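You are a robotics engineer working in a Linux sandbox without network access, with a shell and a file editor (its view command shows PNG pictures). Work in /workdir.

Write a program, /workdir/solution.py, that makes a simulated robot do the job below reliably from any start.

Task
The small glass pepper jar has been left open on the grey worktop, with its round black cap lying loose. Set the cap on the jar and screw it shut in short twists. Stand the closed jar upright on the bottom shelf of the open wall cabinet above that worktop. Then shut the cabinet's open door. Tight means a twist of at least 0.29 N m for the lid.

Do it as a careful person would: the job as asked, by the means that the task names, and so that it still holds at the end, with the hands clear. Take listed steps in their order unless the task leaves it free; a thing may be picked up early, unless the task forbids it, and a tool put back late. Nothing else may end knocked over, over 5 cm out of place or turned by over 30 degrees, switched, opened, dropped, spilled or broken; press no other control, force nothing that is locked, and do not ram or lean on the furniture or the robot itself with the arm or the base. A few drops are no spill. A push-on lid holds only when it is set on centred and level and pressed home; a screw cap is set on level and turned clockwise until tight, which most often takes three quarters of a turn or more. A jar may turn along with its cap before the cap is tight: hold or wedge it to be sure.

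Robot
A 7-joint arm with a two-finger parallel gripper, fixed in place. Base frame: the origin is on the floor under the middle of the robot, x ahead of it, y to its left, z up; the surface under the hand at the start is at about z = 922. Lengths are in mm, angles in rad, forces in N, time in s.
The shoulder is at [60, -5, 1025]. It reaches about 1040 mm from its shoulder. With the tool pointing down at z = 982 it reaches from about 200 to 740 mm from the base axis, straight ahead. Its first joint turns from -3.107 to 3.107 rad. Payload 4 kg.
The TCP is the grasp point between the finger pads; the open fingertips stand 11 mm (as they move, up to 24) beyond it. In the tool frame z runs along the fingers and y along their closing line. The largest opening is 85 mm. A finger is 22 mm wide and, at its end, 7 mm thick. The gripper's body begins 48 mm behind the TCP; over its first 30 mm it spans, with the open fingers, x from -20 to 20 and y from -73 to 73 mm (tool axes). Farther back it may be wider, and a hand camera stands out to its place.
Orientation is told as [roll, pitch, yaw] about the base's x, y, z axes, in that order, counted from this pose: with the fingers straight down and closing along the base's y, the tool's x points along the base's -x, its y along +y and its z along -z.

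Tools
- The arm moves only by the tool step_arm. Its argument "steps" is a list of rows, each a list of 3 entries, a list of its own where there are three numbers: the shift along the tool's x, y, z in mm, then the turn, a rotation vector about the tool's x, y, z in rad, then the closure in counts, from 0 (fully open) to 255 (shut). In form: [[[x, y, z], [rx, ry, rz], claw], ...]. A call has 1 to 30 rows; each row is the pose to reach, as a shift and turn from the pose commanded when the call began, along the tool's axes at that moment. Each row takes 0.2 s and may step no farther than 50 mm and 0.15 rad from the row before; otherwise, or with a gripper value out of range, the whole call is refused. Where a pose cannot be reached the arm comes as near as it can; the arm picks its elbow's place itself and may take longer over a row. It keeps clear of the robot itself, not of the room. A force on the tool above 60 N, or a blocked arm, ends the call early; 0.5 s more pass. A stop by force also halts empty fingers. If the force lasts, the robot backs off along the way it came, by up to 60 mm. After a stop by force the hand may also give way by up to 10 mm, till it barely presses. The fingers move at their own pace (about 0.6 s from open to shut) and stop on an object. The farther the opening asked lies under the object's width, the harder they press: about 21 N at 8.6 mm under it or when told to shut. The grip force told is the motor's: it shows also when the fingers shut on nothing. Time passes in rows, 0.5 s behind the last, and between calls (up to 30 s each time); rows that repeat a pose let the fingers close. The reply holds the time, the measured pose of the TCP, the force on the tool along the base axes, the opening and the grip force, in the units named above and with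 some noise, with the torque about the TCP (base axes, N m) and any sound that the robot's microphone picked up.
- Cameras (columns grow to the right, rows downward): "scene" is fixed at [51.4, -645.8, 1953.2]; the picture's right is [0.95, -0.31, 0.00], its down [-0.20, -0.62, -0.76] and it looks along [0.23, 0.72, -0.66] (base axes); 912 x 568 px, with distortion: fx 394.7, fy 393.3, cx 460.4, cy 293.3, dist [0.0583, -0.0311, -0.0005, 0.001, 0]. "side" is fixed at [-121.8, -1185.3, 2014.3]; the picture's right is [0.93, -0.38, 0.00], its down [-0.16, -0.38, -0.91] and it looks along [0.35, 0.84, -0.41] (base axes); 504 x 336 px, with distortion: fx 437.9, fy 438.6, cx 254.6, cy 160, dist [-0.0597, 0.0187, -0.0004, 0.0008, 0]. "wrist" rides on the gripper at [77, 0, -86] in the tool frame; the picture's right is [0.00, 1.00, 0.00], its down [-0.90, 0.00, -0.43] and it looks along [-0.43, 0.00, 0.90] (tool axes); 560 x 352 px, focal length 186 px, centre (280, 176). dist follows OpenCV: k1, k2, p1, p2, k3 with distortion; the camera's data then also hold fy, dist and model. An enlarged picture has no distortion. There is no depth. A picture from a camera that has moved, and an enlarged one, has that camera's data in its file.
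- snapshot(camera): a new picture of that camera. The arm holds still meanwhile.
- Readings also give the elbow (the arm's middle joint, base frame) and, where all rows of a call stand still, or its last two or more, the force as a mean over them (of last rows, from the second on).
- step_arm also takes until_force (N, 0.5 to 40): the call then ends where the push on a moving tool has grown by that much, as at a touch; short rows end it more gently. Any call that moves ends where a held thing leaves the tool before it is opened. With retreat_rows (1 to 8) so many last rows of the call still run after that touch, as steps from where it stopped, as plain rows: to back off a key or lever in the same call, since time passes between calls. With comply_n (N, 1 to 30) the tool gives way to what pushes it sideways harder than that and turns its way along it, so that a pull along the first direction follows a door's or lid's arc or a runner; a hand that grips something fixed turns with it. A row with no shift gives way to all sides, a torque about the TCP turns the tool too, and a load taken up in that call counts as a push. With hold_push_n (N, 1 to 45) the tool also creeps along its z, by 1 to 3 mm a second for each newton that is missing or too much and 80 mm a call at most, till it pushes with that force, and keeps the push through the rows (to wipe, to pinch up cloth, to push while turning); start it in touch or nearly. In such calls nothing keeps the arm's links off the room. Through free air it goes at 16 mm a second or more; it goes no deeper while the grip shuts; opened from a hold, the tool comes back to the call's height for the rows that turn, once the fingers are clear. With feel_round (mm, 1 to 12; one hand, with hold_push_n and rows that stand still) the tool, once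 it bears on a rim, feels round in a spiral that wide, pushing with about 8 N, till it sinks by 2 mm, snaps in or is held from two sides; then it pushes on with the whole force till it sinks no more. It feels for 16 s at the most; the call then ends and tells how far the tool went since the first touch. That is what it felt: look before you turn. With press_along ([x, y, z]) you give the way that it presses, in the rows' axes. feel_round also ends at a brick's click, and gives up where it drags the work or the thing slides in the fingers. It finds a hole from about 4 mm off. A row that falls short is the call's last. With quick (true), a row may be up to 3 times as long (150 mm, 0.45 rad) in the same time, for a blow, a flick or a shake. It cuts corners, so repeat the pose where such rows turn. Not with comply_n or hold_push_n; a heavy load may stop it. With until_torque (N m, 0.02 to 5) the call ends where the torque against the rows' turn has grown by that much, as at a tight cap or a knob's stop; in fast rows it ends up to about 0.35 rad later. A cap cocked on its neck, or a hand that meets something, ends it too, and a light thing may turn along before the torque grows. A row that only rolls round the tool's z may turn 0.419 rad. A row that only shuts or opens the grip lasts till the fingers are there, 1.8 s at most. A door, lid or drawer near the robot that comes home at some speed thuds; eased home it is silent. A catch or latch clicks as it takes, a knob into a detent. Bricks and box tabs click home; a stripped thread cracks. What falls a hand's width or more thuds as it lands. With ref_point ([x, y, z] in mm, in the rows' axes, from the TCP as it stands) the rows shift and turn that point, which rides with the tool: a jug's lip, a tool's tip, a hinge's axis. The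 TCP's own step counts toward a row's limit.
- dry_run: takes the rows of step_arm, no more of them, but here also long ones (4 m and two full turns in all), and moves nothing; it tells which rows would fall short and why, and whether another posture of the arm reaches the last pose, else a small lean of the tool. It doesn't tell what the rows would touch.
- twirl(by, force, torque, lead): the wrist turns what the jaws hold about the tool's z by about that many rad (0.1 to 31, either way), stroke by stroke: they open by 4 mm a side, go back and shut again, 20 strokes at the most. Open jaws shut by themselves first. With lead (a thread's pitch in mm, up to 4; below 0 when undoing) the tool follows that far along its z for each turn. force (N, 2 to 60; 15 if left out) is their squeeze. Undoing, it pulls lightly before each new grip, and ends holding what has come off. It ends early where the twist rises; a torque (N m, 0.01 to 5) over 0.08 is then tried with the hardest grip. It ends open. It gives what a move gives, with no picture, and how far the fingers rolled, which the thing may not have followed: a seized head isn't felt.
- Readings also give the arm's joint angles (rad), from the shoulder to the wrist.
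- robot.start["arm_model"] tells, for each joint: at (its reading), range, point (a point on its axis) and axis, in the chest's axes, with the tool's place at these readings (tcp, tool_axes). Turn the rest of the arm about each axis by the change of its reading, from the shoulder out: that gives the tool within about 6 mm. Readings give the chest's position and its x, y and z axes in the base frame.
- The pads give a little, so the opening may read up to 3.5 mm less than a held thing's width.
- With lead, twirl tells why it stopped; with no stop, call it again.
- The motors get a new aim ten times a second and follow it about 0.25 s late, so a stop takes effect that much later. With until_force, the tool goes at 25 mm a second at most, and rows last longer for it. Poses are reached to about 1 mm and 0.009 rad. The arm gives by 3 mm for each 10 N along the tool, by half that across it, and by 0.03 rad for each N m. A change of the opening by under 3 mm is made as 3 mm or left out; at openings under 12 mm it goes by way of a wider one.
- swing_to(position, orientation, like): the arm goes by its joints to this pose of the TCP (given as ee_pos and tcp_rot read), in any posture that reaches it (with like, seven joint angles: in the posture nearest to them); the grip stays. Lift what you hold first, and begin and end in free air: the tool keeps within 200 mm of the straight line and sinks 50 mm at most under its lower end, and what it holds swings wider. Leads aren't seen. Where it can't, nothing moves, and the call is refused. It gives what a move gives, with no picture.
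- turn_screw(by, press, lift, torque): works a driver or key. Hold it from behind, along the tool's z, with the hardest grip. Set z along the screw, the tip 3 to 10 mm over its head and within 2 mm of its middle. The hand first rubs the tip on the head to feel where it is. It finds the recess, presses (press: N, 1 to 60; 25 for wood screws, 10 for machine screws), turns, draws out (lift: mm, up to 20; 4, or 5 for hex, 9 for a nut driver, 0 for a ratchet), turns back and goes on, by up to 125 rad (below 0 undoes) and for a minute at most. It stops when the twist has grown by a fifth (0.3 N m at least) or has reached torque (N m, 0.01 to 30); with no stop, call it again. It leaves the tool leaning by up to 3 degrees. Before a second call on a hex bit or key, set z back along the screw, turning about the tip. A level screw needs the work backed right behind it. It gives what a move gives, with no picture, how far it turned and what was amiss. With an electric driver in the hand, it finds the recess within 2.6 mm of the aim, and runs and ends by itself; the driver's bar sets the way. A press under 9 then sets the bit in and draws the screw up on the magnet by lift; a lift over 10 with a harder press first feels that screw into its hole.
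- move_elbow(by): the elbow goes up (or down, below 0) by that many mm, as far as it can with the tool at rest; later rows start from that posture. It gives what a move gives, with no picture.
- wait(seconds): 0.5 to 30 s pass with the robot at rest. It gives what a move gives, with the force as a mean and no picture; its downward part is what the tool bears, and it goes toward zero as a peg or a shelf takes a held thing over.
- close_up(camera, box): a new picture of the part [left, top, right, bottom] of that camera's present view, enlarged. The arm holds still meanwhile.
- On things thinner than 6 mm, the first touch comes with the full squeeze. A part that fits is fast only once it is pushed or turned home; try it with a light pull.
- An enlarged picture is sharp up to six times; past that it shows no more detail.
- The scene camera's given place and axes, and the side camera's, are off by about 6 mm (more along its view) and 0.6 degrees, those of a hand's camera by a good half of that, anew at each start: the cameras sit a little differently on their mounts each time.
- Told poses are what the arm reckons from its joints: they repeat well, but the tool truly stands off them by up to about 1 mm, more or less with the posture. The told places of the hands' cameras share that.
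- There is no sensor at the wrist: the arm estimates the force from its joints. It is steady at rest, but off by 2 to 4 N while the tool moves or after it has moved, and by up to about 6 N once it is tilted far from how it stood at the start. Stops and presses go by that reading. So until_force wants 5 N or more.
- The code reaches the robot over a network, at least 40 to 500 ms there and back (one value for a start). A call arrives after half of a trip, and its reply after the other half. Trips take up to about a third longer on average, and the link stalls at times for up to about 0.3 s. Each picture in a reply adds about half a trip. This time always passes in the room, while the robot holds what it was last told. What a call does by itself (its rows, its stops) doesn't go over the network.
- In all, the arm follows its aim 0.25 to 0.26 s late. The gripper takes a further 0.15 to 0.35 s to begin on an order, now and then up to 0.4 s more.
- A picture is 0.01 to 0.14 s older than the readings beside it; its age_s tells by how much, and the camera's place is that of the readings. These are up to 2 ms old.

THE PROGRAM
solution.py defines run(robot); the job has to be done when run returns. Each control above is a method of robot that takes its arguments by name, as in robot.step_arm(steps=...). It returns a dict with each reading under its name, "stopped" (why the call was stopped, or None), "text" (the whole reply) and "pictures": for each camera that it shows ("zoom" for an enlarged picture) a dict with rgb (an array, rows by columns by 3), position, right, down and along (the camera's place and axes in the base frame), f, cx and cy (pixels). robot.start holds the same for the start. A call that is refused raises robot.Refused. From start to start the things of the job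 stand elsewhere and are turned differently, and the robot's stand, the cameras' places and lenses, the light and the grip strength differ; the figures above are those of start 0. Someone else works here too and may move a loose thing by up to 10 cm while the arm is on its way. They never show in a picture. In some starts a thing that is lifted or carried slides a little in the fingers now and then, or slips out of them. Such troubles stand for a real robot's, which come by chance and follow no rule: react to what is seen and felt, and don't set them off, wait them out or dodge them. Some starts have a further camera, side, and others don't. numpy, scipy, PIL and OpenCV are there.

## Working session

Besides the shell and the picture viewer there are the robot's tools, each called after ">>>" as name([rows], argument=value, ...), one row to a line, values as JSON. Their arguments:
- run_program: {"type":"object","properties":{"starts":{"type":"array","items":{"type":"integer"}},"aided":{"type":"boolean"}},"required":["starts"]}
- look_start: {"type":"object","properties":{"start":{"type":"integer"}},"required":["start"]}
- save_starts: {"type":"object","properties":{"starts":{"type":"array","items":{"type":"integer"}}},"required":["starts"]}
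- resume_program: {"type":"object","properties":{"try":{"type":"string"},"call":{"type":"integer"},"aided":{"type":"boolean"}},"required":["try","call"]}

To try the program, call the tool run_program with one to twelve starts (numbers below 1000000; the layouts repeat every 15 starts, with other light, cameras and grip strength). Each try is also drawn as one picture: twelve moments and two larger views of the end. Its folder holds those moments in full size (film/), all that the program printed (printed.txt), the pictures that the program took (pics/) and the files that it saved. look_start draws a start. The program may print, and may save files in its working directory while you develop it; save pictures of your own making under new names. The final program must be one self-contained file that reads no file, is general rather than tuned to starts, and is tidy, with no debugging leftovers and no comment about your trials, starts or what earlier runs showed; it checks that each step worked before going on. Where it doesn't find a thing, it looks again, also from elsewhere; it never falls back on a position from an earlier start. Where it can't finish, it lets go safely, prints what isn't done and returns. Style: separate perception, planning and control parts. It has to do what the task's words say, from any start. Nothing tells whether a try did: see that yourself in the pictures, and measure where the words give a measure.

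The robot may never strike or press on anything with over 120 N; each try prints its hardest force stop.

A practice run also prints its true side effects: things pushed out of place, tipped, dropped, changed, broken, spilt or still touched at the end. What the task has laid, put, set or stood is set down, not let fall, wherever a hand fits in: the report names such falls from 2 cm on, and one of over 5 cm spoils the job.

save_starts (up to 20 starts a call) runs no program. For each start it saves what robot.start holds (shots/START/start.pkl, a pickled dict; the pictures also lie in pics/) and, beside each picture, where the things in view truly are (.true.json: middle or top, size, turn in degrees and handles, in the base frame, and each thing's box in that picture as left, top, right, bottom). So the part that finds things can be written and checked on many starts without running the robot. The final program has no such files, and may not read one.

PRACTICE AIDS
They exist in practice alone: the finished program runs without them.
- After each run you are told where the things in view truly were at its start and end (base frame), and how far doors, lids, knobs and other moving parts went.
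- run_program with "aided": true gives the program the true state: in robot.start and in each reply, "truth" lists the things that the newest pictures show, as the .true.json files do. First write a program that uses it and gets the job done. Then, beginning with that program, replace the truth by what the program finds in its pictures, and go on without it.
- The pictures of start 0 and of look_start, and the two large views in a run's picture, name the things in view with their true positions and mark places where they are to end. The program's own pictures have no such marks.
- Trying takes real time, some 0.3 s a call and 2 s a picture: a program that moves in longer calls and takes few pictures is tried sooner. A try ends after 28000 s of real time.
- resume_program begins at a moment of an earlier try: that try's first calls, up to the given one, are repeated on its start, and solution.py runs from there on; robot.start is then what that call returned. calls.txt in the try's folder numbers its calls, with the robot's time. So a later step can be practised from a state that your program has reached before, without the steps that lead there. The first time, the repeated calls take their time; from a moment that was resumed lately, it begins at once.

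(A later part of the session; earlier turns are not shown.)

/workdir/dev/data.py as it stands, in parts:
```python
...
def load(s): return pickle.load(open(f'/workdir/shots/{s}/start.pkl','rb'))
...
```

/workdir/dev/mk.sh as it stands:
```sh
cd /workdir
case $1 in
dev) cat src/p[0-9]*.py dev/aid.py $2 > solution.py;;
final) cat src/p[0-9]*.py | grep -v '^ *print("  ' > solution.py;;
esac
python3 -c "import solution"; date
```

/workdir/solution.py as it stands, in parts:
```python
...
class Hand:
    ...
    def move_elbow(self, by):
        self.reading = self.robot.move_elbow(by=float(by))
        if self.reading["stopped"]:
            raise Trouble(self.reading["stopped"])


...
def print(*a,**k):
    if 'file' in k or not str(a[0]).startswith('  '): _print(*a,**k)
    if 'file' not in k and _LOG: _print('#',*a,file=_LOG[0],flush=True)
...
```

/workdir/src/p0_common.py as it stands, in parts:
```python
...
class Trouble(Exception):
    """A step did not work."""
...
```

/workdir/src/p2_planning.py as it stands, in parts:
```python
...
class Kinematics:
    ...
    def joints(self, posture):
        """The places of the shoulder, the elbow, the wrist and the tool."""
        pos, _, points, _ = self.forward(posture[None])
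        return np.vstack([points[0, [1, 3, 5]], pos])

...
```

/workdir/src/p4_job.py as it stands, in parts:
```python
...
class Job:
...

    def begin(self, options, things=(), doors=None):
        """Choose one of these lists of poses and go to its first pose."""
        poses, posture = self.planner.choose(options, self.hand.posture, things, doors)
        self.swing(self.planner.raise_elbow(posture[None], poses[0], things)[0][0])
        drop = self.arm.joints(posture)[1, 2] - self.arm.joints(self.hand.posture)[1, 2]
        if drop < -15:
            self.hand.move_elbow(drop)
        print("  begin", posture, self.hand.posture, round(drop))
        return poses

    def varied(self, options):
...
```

```bash
cd /workdir && for r in 058_start511 058_start526; do echo == $r; awk '/shut_door\/refine_door/{f=1} f' runs/$r/log.txt | cut -c1-230; done
```

```text
== 058_start511
196 shut_door/refine_door/look_from_afar snapshot scene ('spice jar', [880.0, -98.0, 1432.0], -106.0, 0) ('lid', [880.0, -98.0, 1477.0], 139.0, 0) 90.0
197 shut_door/refine_door/look_from_afar snapshot side ('spice jar', [880.0, -98.0, 1432.0], -106.0, 0) ('lid', [880.0, -98.0, 1477.0], 139.0, 0) 90.0
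#   door 90.0
198 next_step/shut_door/grip t 332.2 p [684.0, -97.8, 1453.3] F [-0.4, 0.5, 3.0] M [0.13, 0.28, 0.16] w 0.0 31.9 q [-0.12  0.05  0.2   1.34  2.34 -0.46 -2.36]  mean force: [-0.41, 0.39, 2.87]
199 swing/swing_part/swing t 337.1 p [757.5, -215.0, 1230.4] F [-1.4, 1.1, 1.9] M [0.22, 0.04, 0.2] w 0.0 31.4 q [-0.07  0.38  0.47  1.32  2.32 -0.55 -1.61] want [-0.1   0.38  0.43  1.32  2.35 -0.54 -1.62] 
200 swing/swing_part/swing t 340.5 p [828.0, -77.5, 1206.0] F [0.6, 0.7, 2.0] M [0.16, 0.27, 0.15] w 0.0 31.3 q [-0.07  0.53  0.42  1.36  1.5  -0.74 -0.92] want [-0.05  0.54  0.45  1.36  1.49 -0.75 -0.91] 
201 swing/swing_part/swing swing_to REFUSED it found no way there; nothing moved want [ 0.    0.69  0.47  1.41  0.63 -0.95 -0.2 ]
202 swing_part/swing_part/swing t 342.9 p [857.5, -53.6, 1231.4] F [0.2, 1.3, -0.4] M [0.07, -0.19, 0.13] w 0.0 31.0 q [-0.02  0.62  0.47  1.38  1.06 -0.86 -0.56] want [-0.03  0.61  0.44  1.38  1.06 -0.85 -0.56] 
203 swing_part/swing_part/swing t 345.1 p [876.0, -70.1, 1262.3] F [-0.7, 1.0, 0.8] M [0.23, 0.11, 0.06] w 0.0 31.2 q [-0.    0.69  0.46  1.41  0.63 -0.95 -0.21] want [ 0.    0.69  0.47  1.41  0.63 -0.95 -0.2 ] 
204 swing/swing_part/swing swing_to REFUSED it found no way there; nothing moved want [ 0.05  0.85  0.49  1.45 -0.24 -1.16  0.51]
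205 swing_part/swing_part/swing t 347.5 p [877.5, -125.7, 1280.1] F [-1.1, 1.4, 2.3] M [0.22, 0.4, 0.04] w 0.0 31.1 q [ 0.04  0.77  0.5   1.43  0.19 -1.06  0.14] want [ 0.03  0.77  0.47  1.43  0.2  -1.05  0.15] 
206 swing_part/swing_part/swing t 349.7 p [850.7, -204.2, 1272.4] F [-3.2, 0.1, 0.7] M [0.41, 0.34, 0.18] w 0.0 31.3 q [ 0.06  0.85  0.5   1.45 -0.24 -1.16  0.5 ] want [ 0.05  0.85  0.49  1.45 -0.24 -1.16  0.51] 
207 swing/swing_part/swing t 351.7 p [765.0, -175.1, 1295.0] F [-2.6, 0.5, 0.7] M [0.49, 0.41, 0.07] w 0.0 31.1 q [ 0.19  0.88  0.49  1.56 -0.59 -1.54  0.73] want [ 0.18  0.88  0.48  1.56 -0.59 -1.54  0.74] 
208 swing/swing_part/swing t 355.5 p [714.2, -208.7, 1309.7] F [-2.8, -0.2, 0.8] M [0.37, 0.44, 0.14] w 0.0 31.7 q [ 0.24  0.98  0.63  1.47 -0.89 -1.62  1.72] want [ 0.22  0.97  0.6   1.47 -0.87 -1.64  1.74] 
209 shut_door/begin/move_elbow t 357.7 p [714.9, -208.1, 1309.3] F [-4.1, -0.2, -0.2] M [0.26, 0.5, 0.24] w 0.0 30.8 q [ 0.48  1.26  1.26  1.48 -1.27 -1.2   1.5 ]  
#   begin [ 0.49  1.28  1.3   1.48 -1.28 -1.16  1.49] [ 0.48  1.26  1.26  1.48 -1.27 -1.2   1.5 ] -117
210 next_step/shut_door/move t 363.5 p [565.8, 254.9, 1319.4] F [-2.0, 1.5, 0.9] M [0.49, 0.22, -0.04] w 0.0 31.6 q [ 1.45  1.12  1.27  1.93 -1.12 -1.35  1.28]  
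211 next_step/shut_door/move t 366.3 p [384.2, 254.2, 1377.0] F [-1.2, 0.2, -1.0] M [0.35, 0.05, -0.07] w 0.0 31.5 q [ 1.46  1.32  1.49  1.9  -1.47 -1.73  1.14]  
212 next_step/shut_door/move t 367.8 p [384.7, 224.1, 1377.5] F [-2.6, -0.1, 1.0] M [0.37, 0.58, -0.04] w 0.0 30.8 q [ 1.43  1.31  1.5   1.96 -1.46 -1.73  1.04]  
213 next_step/shut_door t 373.4 p [421.7, 21.4, 1379.8] F [-4.8, 0.7, 0.7] M [0.38, 0.74, -0.04] w 0.0 31.4 q [ 1.13  1.18  1.47  2.17 -1.39 -1.61  0.08]  
214 next_step/shut_door t 379.0 p [538.8, -140.3, 1382.6] F [-2.0, 0.9, 0.1] M [0.39, 0.39, -0.01] w 0.0 31.6 q [ 0.69  1.07  1.39  2.06 -1.01 -1.54 -0.67]  
215 next_step/shut_door t 384.5 p [727.5, -256.4, 1384.9] F [-1.9, 0.3, 0.1] M [0.49, 0.44, 0.02] w 0.0 31.4 q [ 0.2   1.12  1.26  1.47 -0.65 -1.42 -1.11]  heard: click
216 next_step/shut_door/feel t 388.4 p [750.8, -256.8, 1384.9] F [-2.8, 0.1, 1.2] M [0.21, 0.61, 0.13] w 0.0 31.2 q [ 0.17  1.14  1.24  1.37 -0.67 -1.37 -1.05]  stopped in row 16: the force on the tool changed by as much as was as
#   door True 2.5949985878264092 1
217 next_step/shut_door/move t 390.0 p [664.0, -266.0, 1386.7] F [-2.3, 2.4, 0.5] M [0.77, 0.32, -0.22] w 0.0 31.2 q [ 0.2   1.05  1.29  1.69 -0.54 -1.58 -1.3 ]  
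218 shut_door/look/look snapshot wrist ('spice jar', [880.0, -98.0, 1432.0], -106.0, 0) ('lid', [880.0, -98.0, 1477.0], 139.0, 0) -0.0
#   handle 0.7591157308306913
# The job is done.
== 058_start526
192 shut_door/refine_door/look_from_afar snapshot scene ('spice jar', [877.0, -87.0, 1432.0], -110.0, 0) ('lid', [877.0, -87.0, 1477.0], 135.0, 0) 90.0
193 shut_door/refine_door/look_from_afar snapshot side ('spice jar', [877.0, -87.0, 1432.0], -110.0, 0) ('lid', [877.0, -87.0, 1477.0], 135.0, 0) 90.0
#   door 91.0
194 next_step/shut_door/grip t 296.9 p [684.9, -89.7, 1452.4] F [1.8, 0.3, -2.5] M [0.39, -0.35, 0.25] w 0.0 29.4 q [-1.15  0.14 -1.01  1.31 -0.37  0.39  0.48]  mean force: [1.72, 0.31, -2.64]
195 swing/swing_part/swing t 301.2 p [742.2, -186.7, 1355.3] F [1.4, 0.4, -2.6] M [0.02, -0.42, 0.02] w 0.0 29.7 q [-0.74  0.27 -0.49  1.36 -0.55  0.25  0.75] want [-0.74  0.27 -0.48  1.35 -0.55  0.26  0.74] 
196 swing/swing_part/swing t 303.4 p [785.5, -247.6, 1239.8] F [0.8, -0.7, -1.6] M [0.25, -0.32, 0.42] w 0.0 28.7 q [-0.33  0.41  0.04  1.4  -0.69  0.12  0.97] want [-0.32  0.41  0.05  1.4  -0.73  0.12  1.01] 
197 swing/swing_part/swing swing_to REFUSED it found no way there; nothing moved want [-0.04  0.69  0.33  1.43 -0.81 -0.76  1.38]
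198 swing_part/swing_part/swing t 305.5 p [807.4, -313.9, 1227.7] F [0.5, -1.8, -2.6] M [-0.09, -0.33, 0.32] w 0.0 29.3 q [-0.16  0.55  0.22  1.41 -0.73 -0.3   1.14] want [-0.19  0.55  0.18  1.41 -0.75 -0.32  1.18] 
199 swing_part/swing_part/swing swing_to REFUSED it found no way there; nothing moved want [-0.04  0.69  0.33  1.43 -0.81 -0.76  1.38]
200 swing_part/swing_part/swing t 307.0 p [805.7, -331.8, 1231.2] F [2.1, -1.1, -2.3] M [-0.04, -0.35, 0.13] w 0.0 29.0 q [-0.07  0.62  0.33  1.42 -0.75 -0.51  1.22] want [-0.1   0.62  0.27  1.42 -0.77 -0.53  1.26] 
201 swing_part/swing_part/swing t 308.5 p [795.3, -339.9, 1239.8] F [1.0, -1.1, -1.6] M [-0.07, -0.31, 0.02] w 0.0 29.2 q [-0.04  0.69  0.34  1.43 -0.81 -0.75  1.38] want [-0.04  0.69  0.33  1.43 -0.81 -0.76  1.38] 
202 swing/swing_part/swing swing_to REFUSED it found no way there; nothing moved want [ 0.24  0.97  0.6   1.47 -0.88 -1.64  1.76]
203 swing_part/swing_part/swing swing_to REFUSED it found no way there; nothing moved want [ 0.1   0.83  0.47  1.45 -0.84 -1.2   1.57]
204 swing_part/swing_part/swing t 310.1 p [782.0, -329.1, 1257.0] F [1.8, -2.8, -2.4] M [-0.16, -0.43, 0.03] w 0.0 29.5 q [ 0.04  0.76  0.42  1.44 -0.83 -0.97  1.47] want [ 0.03  0.76  0.4   1.44 -0.83 -0.98  1.47] 
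205 swing_part/swing_part/swing t 311.6 p [763.9, -301.9, 1276.1] F [3.1, -3.9, -4.1] M [-0.08, -0.45, 0.14] w 0.0 29.5 q [ 0.1   0.83  0.46  1.45 -0.84 -1.2   1.57] want [ 0.1   0.83  0.47  1.45 -0.84 -1.2   1.57] 
206 swing_part/swing_part/swing swing_to REFUSED it found no way there; nothing moved want [ 0.24  0.97  0.6   1.47 -0.88 -1.64  1.76]
207 swing_part/swing_part/swing t 313.1 p [742.2, -258.3, 1294.5] F [1.9, -2.0, -4.3] M [-0.25, -0.63, 0.05] w 0.0 29.9 q [ 0.18  0.9   0.54  1.46 -0.86 -1.42  1.66] want [ 0.17  0.9   0.53  1.46 -0.86 -1.42  1.67] 
208 swing_part/swing_part/swing t 314.7 p [715.5, -198.6, 1309.5] F [0.3, -2.8, -3.4] M [-0.24, -0.36, 0.22] w 0.0 29.7 q [ 0.25  0.98  0.62  1.47 -0.89 -1.63  1.74] want [ 0.24  0.97  0.6   1.47 -0.88 -1.64  1.76] 
209 shut_door/begin/move_elbow t 316.9 p [716.0, -198.8, 1309.8] F [1.3, -1.3, -4.0] M [-0.07, -0.33, -0.02] w 0.0 29.4 q [ 0.51  1.3   1.33  1.48 -1.32 -1.15  1.52]  
#   begin [ 0.51  1.29  1.31  1.48 -1.31 -1.16  1.52] [ 0.51  1.3   1.33  1.48 -1.32 -1.15  1.52] -121
210 next_step/shut_door/move t 322.4 p [563.0, 266.5, 1319.8] F [1.3, -1.6, -4.8] M [0.19, -0.62, 0.32] w 0.0 29.5 q [ 1.49  1.18  1.34  1.91 -1.18 -1.27  1.3 ]  
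211 next_step/shut_door/move t 325.0 p [381.5, 266.7, 1377.0] F [1.0, -2.7, -4.8] M [-0.15, -0.17, -0.1] w 0.0 29.4 q [ 1.49  1.35  1.52  1.88 -1.48 -1.7   1.18]  
212 next_step/shut_door/move t 326.4 p [381.6, 236.7, 1376.7] F [1.9, -1.7, -3.6] M [0.01, -0.16, -0.14] w 0.0 29.5 q [ 1.46  1.34  1.52  1.95 -1.48 -1.7   1.08]  
213 next_step/shut_door t 331.8 p [418.1, 31.7, 1379.8] F [1.9, -1.6, -4.2] M [-0.13, -0.38, -0.03] w 0.0 29.3 q [ 1.16  1.2   1.49  2.17 -1.42 -1.59  0.1 ]  
214 next_step/shut_door t 337.2 p [537.3, -131.8, 1383.3] F [0.3, -1.9, -3.6] M [-0.02, -0.15, -0.15] w 0.0 29.3 q [ 0.72  1.09  1.42  2.06 -1.02 -1.52 -0.68]  
215 next_step/shut_door t 342.6 p [727.7, -248.6, 1385.0] F [-0.4, -2.9, -3.4] M [-0.12, -0.18, 0.35] w 0.0 29.3 q [ 0.22  1.13  1.28  1.48 -0.67 -1.41 -1.12]  
216 next_step/shut_door/feel t 346.6 p [753.9, -246.9, 1385.4] F [-0.2, -2.3, -3.8] M [0.0, -0.3, 0.3] w 0.0 29.0 q [ 0.2   1.15  1.26  1.37 -0.69 -1.36 -1.06]  heard: click stopped in row 17: the force on the tool changed by as m
#   door True 1.1759649054197585 1
217 next_step/shut_door/move t 347.8 p [666.0, -257.8, 1386.4] F [2.4, -0.8, -5.4] M [0.29, -0.56, -0.03] w 0.0 29.6 q [ 0.22  1.06  1.31  1.7  -0.55 -1.57 -1.32]  
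218 shut_door/look/look snapshot wrist ('spice jar', [877.0, -87.0, 1432.0], -110.0, 0) ('lid', [877.0, -87.0, 1477.0], 135.0, 0) -0.0
#   handle 0.7739204591748092
# The job is done.
```

```bash
cd /workdir && cat src/p1d_eyes.py && ls runs/057_start511/film runs/057_start511/pics | head -80
```

```text
class Eyes:
    """Takes pictures and finds the kitchen, the jar and the cap in them."""

    def __init__(self, robot):
        self.robot, self.mount, self.calibrated = robot, np.zeros(6), False
        self.fixed_cameras = [name for name in robot.start["pictures"] if name != "wrist"]
        self.kitchen, self.kitchen_views = None, []

    def look(self, opening):
        picture = self.robot.snapshot(camera="wrist")["pictures"]["wrist"]
        return View(picture, opening).remount(self.mount)

    def look_closer(self, view, points):
        """An enlarged picture of the part of a wrist view that holds these points."""
        pixels, scale, _ = view.project(points)
        low, high = pixels.min(0) - 17 * scale.max(), pixels.max(0) + 17 * scale.max()
        box = np.r_[np.clip(low, 0, view.size - 30), np.clip(high, 30, view.size)]
        reply = self.robot.close_up(camera="wrist", box=box.astype(int).tolist())
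        return View(reply["pictures"]["zoom"], view.opening).remount(self.mount)

    def look_from_afar(self):
        return [View(self.robot.snapshot(camera=name)["pictures"][name])
                for name in self.fixed_cameras]

    # ---- the kitchen

    def find_kitchen(self, view, joints):
        """The kitchen's place and its door's angle, or None."""
        fixed = self.look_from_afar()
        place, score = search_kitchen(fixed + [view])
        print("  kitchen", place, score)
        if score < 45:
            return None
        self.kitchen, self.kitchen_views = Kitchen(*place), [view]
        self.kitchen.door = door_angle(fixed, self.kitchen, joints)
        return self.kitchen

    def refine_kitchen(self, view):
        """Improve the kitchen's place with one more wrist view of the worktop."""
        kitchen = self.kitchen
        self.kitchen_views = [seen.remount(self.mount) for seen in self.kitchen_views[-2:] + [view]]
        place, _ = refine_kitchen(self.kitchen_views, np.r_[kitchen.origin[:2], kitchen.yaw])
        kitchen.place(*place)

    def refine_door(self, joints):
        self.kitchen.door = door_angle(self.look_from_afar(), self.kitchen, joints)
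        print("  door", np.degrees(self.kitchen.door))

    def door_is_shut(self, view):
        """Whether the door's handle is seen where a shut door has it."""
        handle = door_points(0, np.linspace((517, 32, 1450), (517, 32, 1530), 20))
        match, seen = view.edge_match(self.kitchen.to_base(handle), 25)
        print("  handle", (match * seen).mean())
        return (match * seen).mean() > 0.4

    # ---- things on the worktop

    def worktop(self, step):
        """A grid of places on the worktop, but for its far corner, where other things stand."""
        grid = np.mgrid[WORKTOP_FRONT + 10:WORKTOP_BACK - 10:step, -1000:-10:step, 0:1]
        grid = grid.reshape(3, -1).T + WORKTOP_Z * UP
        return self.kitchen.to_base(grid[(grid[:, 0] < 70) | (grid[:, 1] > -740)])

    def spot(self, view, shape, near=None, jar=None):
        """Where a shape stands on the worktop, or None.

        Less is asked of it near an expected place. It is not sought where the jar hides the view.
        """
        places = self.worktop(2)
        if jar is not None:
            places = places[~behind_jar(view, places + CAP_HEIGHT / 2 * UP, jar)]
        aside = np.linalg.norm(places[:, :2] - (np.inf if near is None else near), axis=1)
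        if aside.min() < 30 and not self.calibrated:
            self.gauge_depth(view, shape, places[aside < 30])
        scores = outline_scores(view, shape, places) + 0.1 * np.maximum(1 - aside / 40, 0)
        print("    spot", len(shape), scores.max().round(2), self.mount[2])
        found = scores.max() > (0.75 if shape is CAP else 0.62)
        return places[np.argmax(scores), :2] if found else None

    def gauge_depth(self, view, shape, places):
        """Find how far along its view the camera sits, by the size of a shape at these places."""
        depths = np.arange(-18, 19, 6)
        mounts = [self.mount] + [np.r_[self.mount[:2], depth, self.mount[3:]] for depth in depths]
        scores = [outline_scores(view.remount(mount), shape, places).max()
                  - 0.005 * abs(mount[2] - self.mount[2]) for mount in mounts]
        if max(scores) > 0.62:
            self.mount = mounts[np.argmax(scores)]
        view.remount(self.mount)

    def spot_closed_jar(self, views):
        """The closed jar's place, or None, and the yaw of its cap if it lies on its side."""
        places = self.worktop(2)
        standing = np.mean([outline_scores(view, CLOSED_JAR, places) for view in views], axis=0)
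        place, yaw, lying = best_lying_jar(views, self.worktop(3), np.arange(36) * np.pi / 18)
        print("  closed", places[np.argmax(standing)], standing.max().round(2), place, yaw, round(lying, 2))
        if max(standing.max(), lying) < 0.62:
            return None, None
        if lying > standing.max():
            return place[:2], yaw
        return places[np.argmax(standing), :2], None

    def locate_lying_jar(self, view, near):
        """The exact place of the closed jar on its side, and the yaw of its cap."""
        places = self.worktop(2)
        places = places[np.linalg.norm(places[:, :2] - near, axis=1) < 90]
        place, yaw, score = best_lying_jar([view], places, np.arange(72) * np.pi / 36)
        print("  lying", place, np.degrees(yaw), round(score, 2))
        if score < 0.6:
            raise Unseen("the lying jar is not in sight")
        return place[:2], yaw

    def locate_jar(self, view, shape, near):
        """The exact place of the jar on the worktop.

        Its pale label can blend into the worktop, so the fit is also begun nearer and farther.
        """
        place = self.spot(view, shape, near)
        if place is None:
            raise Unseen("the jar is not in sight")
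        place = at_height(place, WORKTOP_Z)
        close = self.look_closer(view, np.vstack(shape) + place)
        steep = (view.position - place)[2] > np.linalg.norm((view.position - place)[:2])
        spread = np.r_[20, 20, 0 if steep else 2, 0, 0, 0 if self.calibrated else 6, 0, 0, 0]
        away = heading(bearing(place - view.position))
        fits = [fit_outline([close], shape, place + shift * away, self.mount, spread)
                for shift in (0, -10, 10)]
        place, _, share = max(fits, key=lambda fit: fit[2])
        print("  jar", place, round(share, 2))
        if share < 0.45:
            raise Unseen("the jar's outline does not fit")
        return place[:2]

    def locate_cap(self, view, near, jar, earlier):
        """The exact place of the cap on the worktop.

        The close view is added to the earlier ones; together they tell how the camera sits.
        """
        place = self.spot(view, CAP, near, jar)
        if place is None:
            raise Unseen("the cap is not in sight")
        place = at_height(place, WORKTOP_Z)
        earlier.append(self.look_closer(view, CAP[0] + place))
        views = earlier[-1:] if self.calibrated else earlier
        spread = np.r_[20, 20, 0, np.zeros(6) if self.calibrated else MOUNT_SPREAD]
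        place, mount, share = fit_outline(views, CAP, place, self.mount, spread)
        print("  cap", place, mount[:3], np.degrees(mount[3:]), round(share, 2))
        if share < 0.8:
            raise Unseen("the cap's outline does not fit")
        self.mount, self.calibrated = mount, self.calibrated or len(views) == 4
        return place[:2]

    # ---- things elsewhere

    def cap_on_jar(self, view, jar):
        """Whether the cap is on top of the jar."""
        grid = np.mgrid[-8:9, -8:9, CLOSED_HEIGHT - CAP_HEIGHT:JAR_HEIGHT + 3:2].reshape(3, -1).T
        return outline_scores(view, CAP, at_height(jar, WORKTOP_Z) + grid).max() > 0.75

    def cap_in_hand(self, view, tool):
        """Where the mouth of the held cap is, in the tool's axes."""
        def between_fingers(points):
            return np.abs(points @ tool.rot[:, 1]) < 15

        place = tool.pos + tool.rot @ CAP_IN_HAND
        close = self.look_closer(view, CAP[0] + place)
        close.opening = None
        places = place + np.mgrid[-14:14.1:0.5, 0:1, -14:14.1:0.5].reshape(3, -1).T @ tool.rot.T
        scores = outline_scores(close, CAP, places, between_fingers)
        best = np.argmax(scores - 0.005 * np.linalg.norm(places - place, axis=1))
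        place, _, share = fit_outline([close], CAP, places[best], self.mount,
                                      np.r_[2, 2, 2, np.zeros(6)], between_fingers)
        print("  held", tool.rot.T @ (place - tool.pos), scores[best].round(2), round(share, 2))
        if share < 0.3:
            raise Unseen("the cap is not seen between the fingers")
        return tool.rot.T @ (place - tool.pos)

    def jar_on_shelf(self, view):
        """Whether the closed jar stands upright on the shelf, clear of the door."""
        grid = np.mgrid[-50:41:2, -30:31:2, -6:7:2].reshape(3, -1).T
        scores = outline_scores(view, CLOSED_JAR, self.kitchen.to_base(SHELF_PLACE + grid))
        print("  on shelf", scores.max(), grid[np.argmax(scores)])
        return scores.max() > 0.55


runs/057_start511/film:
00_0s.png
01_20s.png
02_44s.png
03_76s.png
04_99s.png
05_124s.png
06_158s.png
07_196s.png
08_244s.png
09_302s.png
10_361s.png
11_406s.png

runs/057_start511/pics:
000_scene.json
000_scene.png
000_side.json
000_side.png
000_wrist.json
000_wrist.png
002_wrist.json
002_wrist.png
003_scene.json
003_scene.png
004_side.json
004_side.png
008_wrist.json
008_wrist.png
009_scene.json
009_scene.png
010_side.json
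010_side.png
014_wrist.json
014_wrist.png
017_wrist.json
017_wrist.png
018_zoom.json
018_zoom.png
035_wrist.json
035_wrist.png
036_zoom.json
036_zoom.png
039_wrist.json
039_wrist.png
040_zoom.json
040_zoom.png
044_wrist.json
044_wrist.png
045_zoom.json
045_zoom.png
048_wrist.json
048_wrist.png
049_zoom.json
049_zoom.png
052_wrist.json
052_wrist.png
054_zoom.json
054_zoom.png
058_wrist.json
058_wrist.png
059_zoom.json
059_zoom.png
060_zoom.json
060_zoom.png
097_wrist.json
097_wrist.png
098_zoom.json
098_zoom.png
119_wrist.json
119_wrist.png
120_zoom.json
120_zoom.png
140_wrist.json
140_wrist.png
141_zoom.json
141_zoom.png
161_wrist.json
161_wrist.png
162_zoom.json
```

```bash
cd /workdir && cat > /tmp/probe.py <<'EOF'


def run(robot):
    r = robot.start
    print("start", r["ee_pos"], r["tcp_rot"], r["joint angles"], r["elbow"])
    print(r["text"][:900])
EOF
cat src/p[0-9]*.py /tmp/probe.py > solution.py; python3 -c "import solution"; sed -n 186,204p runs/057_start511/calls.txt; head -3 runs/057_start511/calls.txt
```

```text
186 317.8 s step_arm
187 319.7 s step_arm
188 319.9 s snapshot
189 321.2 s step_arm
190 323.4 s step_arm
191 323.6 s snapshot
192 324.0 s snapshot
193 326.3 s step_arm
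194 331.9 s swing_to
195 334.6 s swing_to
196 337.0 s swing_to
197 339.6 s swing_to
198 341.9 s swing_to
199 345.8 s swing_to
200 347.3 s swing_to
201 351.9 s move_elbow
202 359.4 s step_arm
203 361.4 s step_arm
204 363.0 s step_arm
1 0.8 s step_arm
2 1.1 s snapshot
3 1.4 s snapshot
```

>>> resume_program(try="057_start511", call=200)

```text
start 511: the program ran to its end; ended at 347 s after 0 calls; force stops 0; side effects: none; picture: runs/059_start511/film.png
truly, at the start (base frame, mm): spice jar middle [709.0, -438.0, 972.0], turned -138.0 degrees; near wall cabinet bottom shelf top [948.0, -358.0, 1382.0], turned -90.0 degrees; near wall cabinet left door middle [498.0, 187.0, 1748.0], turned to 90.0 degrees (shut 0.0, open 100.0); lid middle [600.0, -150.0, 931.0], turned 0.0 degrees; range oven dial middle [400.0, 293.0, 852.0], turned to 0.0 degrees (shut 0.0, open 260.0); near base cabinet drawer middle [662.0, -98.0, 772.0], slid to 0.0 (shut 0.0, open 360.0)
truly, at the end (base frame, mm): spice jar middle [877.0, -98.0, 1432.0], turned -107.0 degrees; near wall cabinet bottom shelf top [948.0, -358.0, 1382.0], turned -90.0 degrees; near wall cabinet left door middle [498.0, 187.0, 1748.0], turned to 90.0 degrees (shut 0.0, open 100.0); lid middle [877.0, -98.0, 1477.0], turned 142.0 degrees; tall glass middle [1034.0, -88.0, 1457.0], turned -110.0 degrees; mug middle [997.0, 74.0, 1429.0], turned -88.0 degrees
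truly, parts that move: near wall cabinet left door turns from 0 (shut) to 100 (open) degrees: 90 at the start, 90 to 90 on the way, 90 at the end; range oven dial turns from 0 (shut) to 260 (open) degrees: 0 at the start, 0 to 0 on the way, 0 at the end; near base cabinet drawer slides from 0 (shut) to 360 (open) mm: 0 at the start, 0 to 0 on the way, 0 at the end; impact driver chuck turns from 0 (shut) to 360 (open) degrees: 0 at the start, 0 to 0 on the way, 0 at the end; impact driver trigger slides from 0 (shut) to 7 (open) mm: -0 at the start, -0 to -0 on the way, -0 at the end
start [713.4, -208.3, 1309.8] [2.507, 0.08, -2.433] [0.236, 0.976, 0.62, 1.473, -0.881, -1.628, 1.735] [402.0, 75.9, 1258.1]
clock: 346.8
ee_pos: [713.4, -208.3, 1309.8]
tcp_rot: [2.507, 0.08, -2.433]
ft_force: [-2.8, 0.4, 0.6]
moment: [0.48, 0.24, -0.03]
gripper_width: 0.0
grip_force: 27.8
joint angles: [0.236, 0.976, 0.62, 1.473, -0.881, -1.628, 1.735]
elbow: [402.0, 75.9, 1258.1]
chest position: [-0.0, 0.1, 1024.8]
chest axes: [[1.0, 0.0, 0.0], [0.0, 1.0, 0.0], [0.0, 0.0, 1.0]]
```

>>> resume_program(try="057_start511", call=201)

```text
start 511: the program ran to its end; ended at 352 s after 0 calls; force stops 0; side effects: none; picture: runs/060_start511/film.png
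truly, at the start (base frame, mm): spice jar middle [709.0, -438.0, 972.0], turned -138.0 degrees; near wall cabinet bottom shelf top [948.0, -358.0, 1382.0], turned -90.0 degrees; near wall cabinet left door middle [498.0, 187.0, 1748.0], turned to 90.0 degrees (shut 0.0, open 100.0); lid middle [600.0, -150.0, 931.0], turned 0.0 degrees; range oven dial middle [400.0, 293.0, 852.0], turned to 0.0 degrees (shut 0.0, open 260.0); near base cabinet drawer middle [662.0, -98.0, 772.0], slid to 0.0 (shut 0.0, open 360.0)
truly, at the end (base frame, mm): spice jar middle [877.0, -98.0, 1432.0], turned -107.0 degrees; near wall cabinet bottom shelf top [948.0, -358.0, 1382.0], turned -90.0 degrees; near wall cabinet left door middle [498.0, 187.0, 1748.0], turned to 90.0 degrees (shut 0.0, open 100.0); lid middle [877.0, -98.0, 1477.0], turned 142.0 degrees; tall glass middle [1034.0, -88.0, 1457.0], turned -110.0 degrees; mug middle [997.0, 74.0, 1429.0], turned -88.0 degrees
truly, parts that move: near wall cabinet left door turns from 0 (shut) to 100 (open) degrees: 90 at the start, 90 to 90 on the way, 90 at the end; range oven dial turns from 0 (shut) to 260 (open) degrees: 0 at the start, 0 to 0 on the way, 0 at the end; near base cabinet drawer slides from 0 (shut) to 360 (open) mm: 0 at the start, 0 to 0 on the way, 0 at the end
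start [714.1, -207.7, 1309.8] [2.505, 0.08, -2.428] [-0.653, 1.321, -1.267, 1.433, 0.607, -1.831, 2.927] [377.0, -255.1, 1135.1]
clock: 351.4
ee_pos: [714.1, -207.7, 1309.8]
tcp_rot: [2.505, 0.08, -2.428]
ft_force: [-4.3, 1.5, 0.2]
moment: [0.47, 0.58, 0.23]
gripper_width: 0.0
grip_force: 27.8
joint angles: [-0.653, 1.321, -1.267, 1.433, 0.607, -1.831, 2.927]
elbow: [377.0, -255.1, 1135.1]
chest position: [-0.0, 0.1, 1024.8]
chest axes: [[1.0, 0.0, 0.0], [0.0, 1.0, 0.0], [0.0, 0.0, 1.0]]
```

```bash
cd /workdir && cat > /tmp/probe.py <<'EOF'


def run(robot):
    np.set_printoptions(suppress=True, precision=2, linewidth=200)
    r0 = robot.start
    def back():
        r = robot.swing_to(position=r0["ee_pos"], orientation=r0["tcp_rot"], like=r0["joint angles"])
        return r
    for by in (-123, -20, -60, -100, -115, -118, -121, -123, -126, -135):
        r = robot.move_elbow(by=by)
        print(by, np.array(r["joint angles"]), r["elbow"], r["clock"], r["text"].split("\n")[-1][:90])
        for k in range(3):
            try:
                r = back()
            except robot.Refused as e:
                print("refused", e)
                r = robot.move_elbow(by=100)
                continue
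            if abs(r["joint angles"][2] - r0["joint angles"][2]) < 0.2:
                break
        print("   back", np.array(r["joint angles"]), r["elbow"])
    for by in (-30, -30, -30, -30):
        r = robot.move_elbow(by=by)
        print(by, np.array(r["joint angles"]), r["elbow"], r["clock"])
EOF
cat src/p[0-9]*.py /tmp/probe.py > solution.py; python3 -c "import solution"
```

```text
(no output)
```

>>> resume_program(try="057_start511", call=200)

```text
start 511: the program ran to its end; ended at 410 s after 24 calls; force stops 0; side effects: none; picture: runs/061_start511/film.png
truly, at the start (base frame, mm): spice jar middle [709.0, -438.0, 972.0], turned -138.0 degrees; near wall cabinet bottom shelf top [948.0, -358.0, 1382.0], turned -90.0 degrees; near wall cabinet left door middle [498.0, 187.0, 1748.0], turned to 90.0 degrees (shut 0.0, open 100.0); lid middle [600.0, -150.0, 931.0], turned 0.0 degrees; range oven dial middle [400.0, 293.0, 852.0], turned to 0.0 degrees (shut 0.0, open 260.0); near base cabinet drawer middle [662.0, -98.0, 772.0], slid to 0.0 (shut 0.0, open 360.0)
truly, at the end (base frame, mm): spice jar middle [877.0, -98.0, 1432.0], turned -107.0 degrees; near wall cabinet bottom shelf top [948.0, -358.0, 1382.0], turned -90.0 degrees; near wall cabinet left door middle [498.0, 187.0, 1748.0], turned to 90.0 degrees (shut 0.0, open 100.0); lid middle [877.0, -98.0, 1477.0], turned 142.0 degrees; tall glass middle [1034.0, -88.0, 1457.0], turned -110.0 degrees; mug middle [997.0, 74.0, 1429.0], turned -88.0 degrees
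truly, parts that move: near wall cabinet left door turns from 0 (shut) to 100 (open) degrees: 90 at the start, 90 to 90 on the way, 90 at the end; range oven dial turns from 0 (shut) to 260 (open) degrees: 0 at the start, 0 to 0 on the way, 0 at the end; near base cabinet drawer slides from 0 (shut) to 360 (open) mm: 0 at the start, 0 to 0 on the way, 0 at the end
-123 [ 0.5   1.3   1.32  1.48 -1.3  -1.15  1.49] [422.1, 186.1, 1133.0] 349.1 chest axes: [[1.0, 0.0, 0.0], [0.0, 1.0, 0.0], [0.0, 0.0, 1.0]]
   back [ 0.25  0.98  0.64  1.48 -0.9  -1.62  1.73] [402.1, 79.9, 1256.9]
-20 [ 0.33  1.04  0.82  1.48 -1.   -1.52  1.66] [407.2, 111.0, 1234.9] 353.2 chest axes: [[1.0, 0.0, 0.0], [0.0, 1.0, 0.0], [0.0, 0.0, 1.0]]
   back [ 0.25  0.98  0.64  1.47 -0.89 -1.62  1.73] [401.9, 79.1, 1256.1]
-60 [ 0.43  1.14  1.06  1.48 -1.14 -1.36  1.57] [413.9, 150.9, 1194.8] 356.4 chest axes: [[1.0, 0.0, 0.0], [0.0, 1.0, 0.0], [0.0, 0.0, 1.0]]
   back [ 0.25  0.98  0.64  1.48 -0.89 -1.61  1.73] [402.2, 79.9, 1256.9]
-100 [ 0.48  1.23  1.22  1.49 -1.24 -1.23  1.52] [419.0, 174.9, 1159.0] 360.5 chest axes: [[1.0, 0.0, 0.0], [0.0, 1.0, 0.0], [0.0, 0.0, 1.0]]
   back [ 0.25  0.98  0.64  1.48 -0.89 -1.62  1.73] [402.1, 80.0, 1256.0]
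-115 [ 0.49  1.27  1.29  1.49 -1.28 -1.18  1.5 ] [420.8, 182.0, 1143.0] 365.1 chest axes: [[1.0, 0.0, 0.0], [0.0, 1.0, 0.0], [0.0, 0.0, 1.0]]
   back [ 0.24  0.98  0.64  1.48 -0.89 -1.62  1.72] [402.0, 79.0, 1257.1]
-118 [ 0.49  1.27  1.29  1.49 -1.28 -1.18  1.5 ] [420.0, 181.8, 1143.0] 369.9 chest axes: [[1.0, 0.0, 0.0], [0.0, 1.0, 0.0], [0.0, 0.0, 1.0]]
   back [ 0.25  0.98  0.64  1.48 -0.9  -1.61  1.73] [401.9, 80.0, 1257.0]
-121 [-0.65  1.31 -1.24  1.43  0.59 -1.84  2.91] [376.0, -253.0, 1140.1] 377.1 chest axes: [[1.0, 0.0, 0.0], [0.0, 1.0, 0.0], [0.0, 0.0, 1.0]]
   back [ 0.24  0.98  0.64  1.47 -0.89 -1.62  1.73] [403.0, 79.0, 1255.9]
-123 [ 0.49  1.27  1.28  1.48 -1.28 -1.19  1.51] [420.8, 181.1, 1145.1] 386.6 chest axes: [[1.0, 0.0, 0.0], [0.0, 1.0, 0.0], [0.0, 0.0, 1.0]]
   back [ 0.25  0.98  0.64  1.48 -0.89 -1.62  1.72] [402.0, 79.0, 1256.0]
-126 [ 0.5   1.31  1.35  1.49 -1.32 -1.12  1.48] [422.0, 188.0, 1127.0] 391.5 chest axes: [[1.0, 0.0, 0.0], [0.0, 1.0, 0.0], [0.0, 0.0, 1.0]]
   back [ 0.25  0.98  0.64  1.48 -0.89 -1.62  1.73] [402.0, 80.1, 1256.9]
-135 [-0.66  1.34 -1.3   1.43  0.64 -1.81  2.96] [376.0, -259.1, 1125.2] 398.9 chest axes: [[1.0, 0.0, 0.0], [0.0, 1.0, 0.0], [0.0, 0.0, 1.0]]
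   back [ 0.24  0.98  0.64  1.48 -0.89 -1.62  1.73] [403.1, 77.9, 1255.9]
-30 [ 0.36  1.06  0.88  1.48 -1.03 -1.48  1.63] [409.1, 121.9, 1224.9] 406.4
-30 [ 0.43  1.14  1.06  1.48 -1.14 -1.36  1.57] [414.0, 150.9, 1193.9] 407.8
-30 [ 0.46  1.2   1.17  1.48 -1.21 -1.27  1.53] [417.9, 168.1, 1170.0] 409.0
-30 [ 0.49  1.26  1.28  1.49 -1.27 -1.19  1.5 ] [420.0, 181.1, 1146.0] 410.3
```

```bash
cd /workdir && grep -h -B1 -A1 "move_elbow" runs/0[45]*/log.txt | grep "^#   begin" | python3 -c "
import sys,re,numpy as np
for l in sys.stdin:
    a=re.findall(r'\[([^\]]*)\]',l)
    if len(a)<2: continue
    w,g=[np.array(x.split(),float) for x in a[:2]]
    if int(l.split()[-1])<-15: print(round(np.abs(w-g).max(),2),l.strip())
" | sort -rn | awk 'NR<=14; END{print NR}'
```

```text
0.04 #   begin [ 0.65  1.24  1.3   1.67 -1.28 -1.22  1.47] [ 0.64  1.22  1.26  1.67 -1.26 -1.26  1.48] -124
0.04 #   begin [ 0.49  1.28  1.3   1.48 -1.28 -1.16  1.49] [ 0.48  1.26  1.26  1.48 -1.27 -1.2   1.5 ] -117
0.03 #   begin [ 0.82  1.18  1.29  1.88 -1.27 -1.3   1.46] [ 0.81  1.15  1.26  1.88 -1.26 -1.33  1.47] -126
0.03 #   begin [ 0.66  1.23  1.3   1.69 -1.27 -1.23  1.46] [ 0.65  1.22  1.27  1.68 -1.26 -1.25  1.47] -123
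0.03 #   begin [ 0.48  1.29  1.3   1.46 -1.29 -1.16  1.49] [ 0.47  1.26  1.27  1.46 -1.26 -1.19  1.5 ] -118
0.02 #   begin [ 0.66  1.23  1.29  1.7  -1.26 -1.24  1.44] [ 0.65  1.21  1.27  1.7  -1.24 -1.26  1.45] -123
0.02 #   begin [ 0.51  1.29  1.31  1.48 -1.31 -1.16  1.52] [ 0.51  1.3   1.33  1.48 -1.32 -1.15  1.52] -121
0.01 #   begin [ 0.67  1.24  1.31  1.69 -1.29 -1.22  1.49] [ 0.67  1.24  1.3   1.68 -1.3  -1.23  1.49] -127
0.01 #   begin [ 0.06  1.29  1.35  1.59 -1.47 -1.18  1.74] [ 0.06  1.3   1.36  1.59 -1.48 -1.17  1.74] -137
0.0 #   begin [ 0.65  1.21  1.28  1.72 -1.23 -1.26  1.41] [ 0.65  1.21  1.28  1.72 -1.23 -1.26  1.41] -120
10
```

```bash
cd /workdir && python3 - <<'EOF'
p='src/p4_job.py'
s=open(p).read()
old='''        drop = self.arm.joints(posture)[1, 2] - self.arm.joints(self.hand.posture)[1, 2]
        if drop < -15:
            self.hand.move_elbow(drop)
        print("  begin", posture, self.hand.posture, round(drop))
        return poses
'''
new='''        self.lower_elbow(self.arm.joints(posture)[1])
        print("  begin", posture, self.hand.posture)
        return poses
'''
assert old in s
s=s.replace(old,new)
old='''    def begin(self, options, things=(), doors=None):
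'''
new='''    def lower_elbow(self, place):
        """Lower the elbow to a place by short steps: a long one may go round the other side."""
        for _ in range(10):
            way = place - self.arm.joints(self.hand.posture)[1]
            if way[2] > -15:
                break
            self.hand.move_elbow(max(way[2], -30))
        print("  elbow", way, round(np.linalg.norm(way)))
        if np.linalg.norm(way) > 80:
            raise Trouble("the elbow is not where it has room")

    def begin(self, options, things=(), doors=None):
'''
s=s.replace(old,new)
open(p,'w').write(s)
EOF
python3 - <<'EOF'
# how far the elbow stood from its planned place in all earlier logs
import sys,re,glob,numpy as np,pickle
sys.path.insert(0,'/workdir'); sys.path.insert(0,'/workdir/dev')
ns={}
exec(''.join(open(f).read() for f in sorted(glob.glob('/workdir/src/p[0-9]*.py'))),ns)
arm=ns['Kinematics'](pickle.load(open('/workdir/shots/0/start.pkl','rb')))
out=[]
for f in glob.glob('/workdir/runs/0[45]*/log.txt'):
    for l in open(f):
        if l.startswith('#   begin'):
            a=re.findall(r'\[([^\]]*)\]',l)
            if len(a)<2: continue
            w,g=[np.array(x.split(),float) for x in a[:2]]
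            out.append((round(np.linalg.norm(arm.joints(w)[1]-arm.joints(g)[1])),f.split('/')[-2],l.strip()))
out.sort(reverse=True)
print(len(out))
for o in out[:10]: print(o)
EOF
bash dev/mk.sh dev
```

```text
372
(17, '055_start416', '#   begin [-2.54  0.43 -2.22  1.7   0.15  1.11  0.34] [-2.48  0.46 -2.22  1.71  0.21  1.11  0.28] 5')
(16, '056_start429', '#   begin [-2.54  0.44 -2.21  1.7   0.14  1.12  0.36] [-2.49  0.47 -2.21  1.71  0.2   1.12  0.3 ] 5')
(16, '055_start415', '#   begin [-2.51  0.43 -2.19  1.69  0.14  1.11  0.36] [-2.46  0.46 -2.19  1.69  0.2   1.12  0.29] 5')
(16, '054_start409', '#   begin [-1.99 -0.37 -0.44  1.79 -0.59  1.24  0.81] [-1.89 -0.36 -0.39  1.79 -0.55  1.22  0.76] -2')
(15, '056_start427', '#   begin [-2.5   0.43 -2.18  1.69  0.14  1.12  0.37] [-2.46  0.46 -2.18  1.7   0.2   1.11  0.3 ] 5')
(15, '054_start410', '#   begin [-2.52  0.43 -2.2   1.7   0.15  1.11  0.35] [-2.48  0.46 -2.21  1.7   0.2   1.11  0.29] 6')
(14, '056_start425', '#   begin [-2.52  0.44 -2.19  1.69  0.14  1.12  0.37] [-2.46  0.46 -2.19  1.69  0.2   1.12  0.31] 5')
(14, '056_start418', '#   begin [-2.63  0.23 -2.76  1.62  0.13  1.37 -0.13] [-2.5   0.24 -2.68  1.62  0.18  1.37 -0.18] 1')
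(14, '056_start418', '#   begin [-2.63  0.23 -2.76  1.62  0.13  1.37 -0.12] [-2.5   0.24 -2.68  1.61  0.17  1.38 -0.17] 1')
(14, '056_start417', '#   begin [-1.89 -0.36 -0.38  1.79 -0.56  1.22  0.78] [-1.8  -0.35 -0.33  1.8  -0.52  1.2   0.75] -1')
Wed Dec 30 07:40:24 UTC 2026
```

```bash
cd /workdir && sed -i 's/if np.linalg.norm(way) > 80:/if np.linalg.norm(way) > 60:/' src/p4_job.py && bash dev/mk.sh dev && grep -l move_elbow runs/0[45]*/log.txt | sed 's/.*start\([0-9]*\).*/\1/' | awk '{print $1%15}' | sort -n | uniq -c
```

```text
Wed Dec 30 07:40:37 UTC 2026
      1 0
      4 1
      2 2
      1 3
      1 4
      1 5
      1 6
      1 7
      1 8
      1 9
      1 10
      2 11
      1 12
      1 13
      1 14
```

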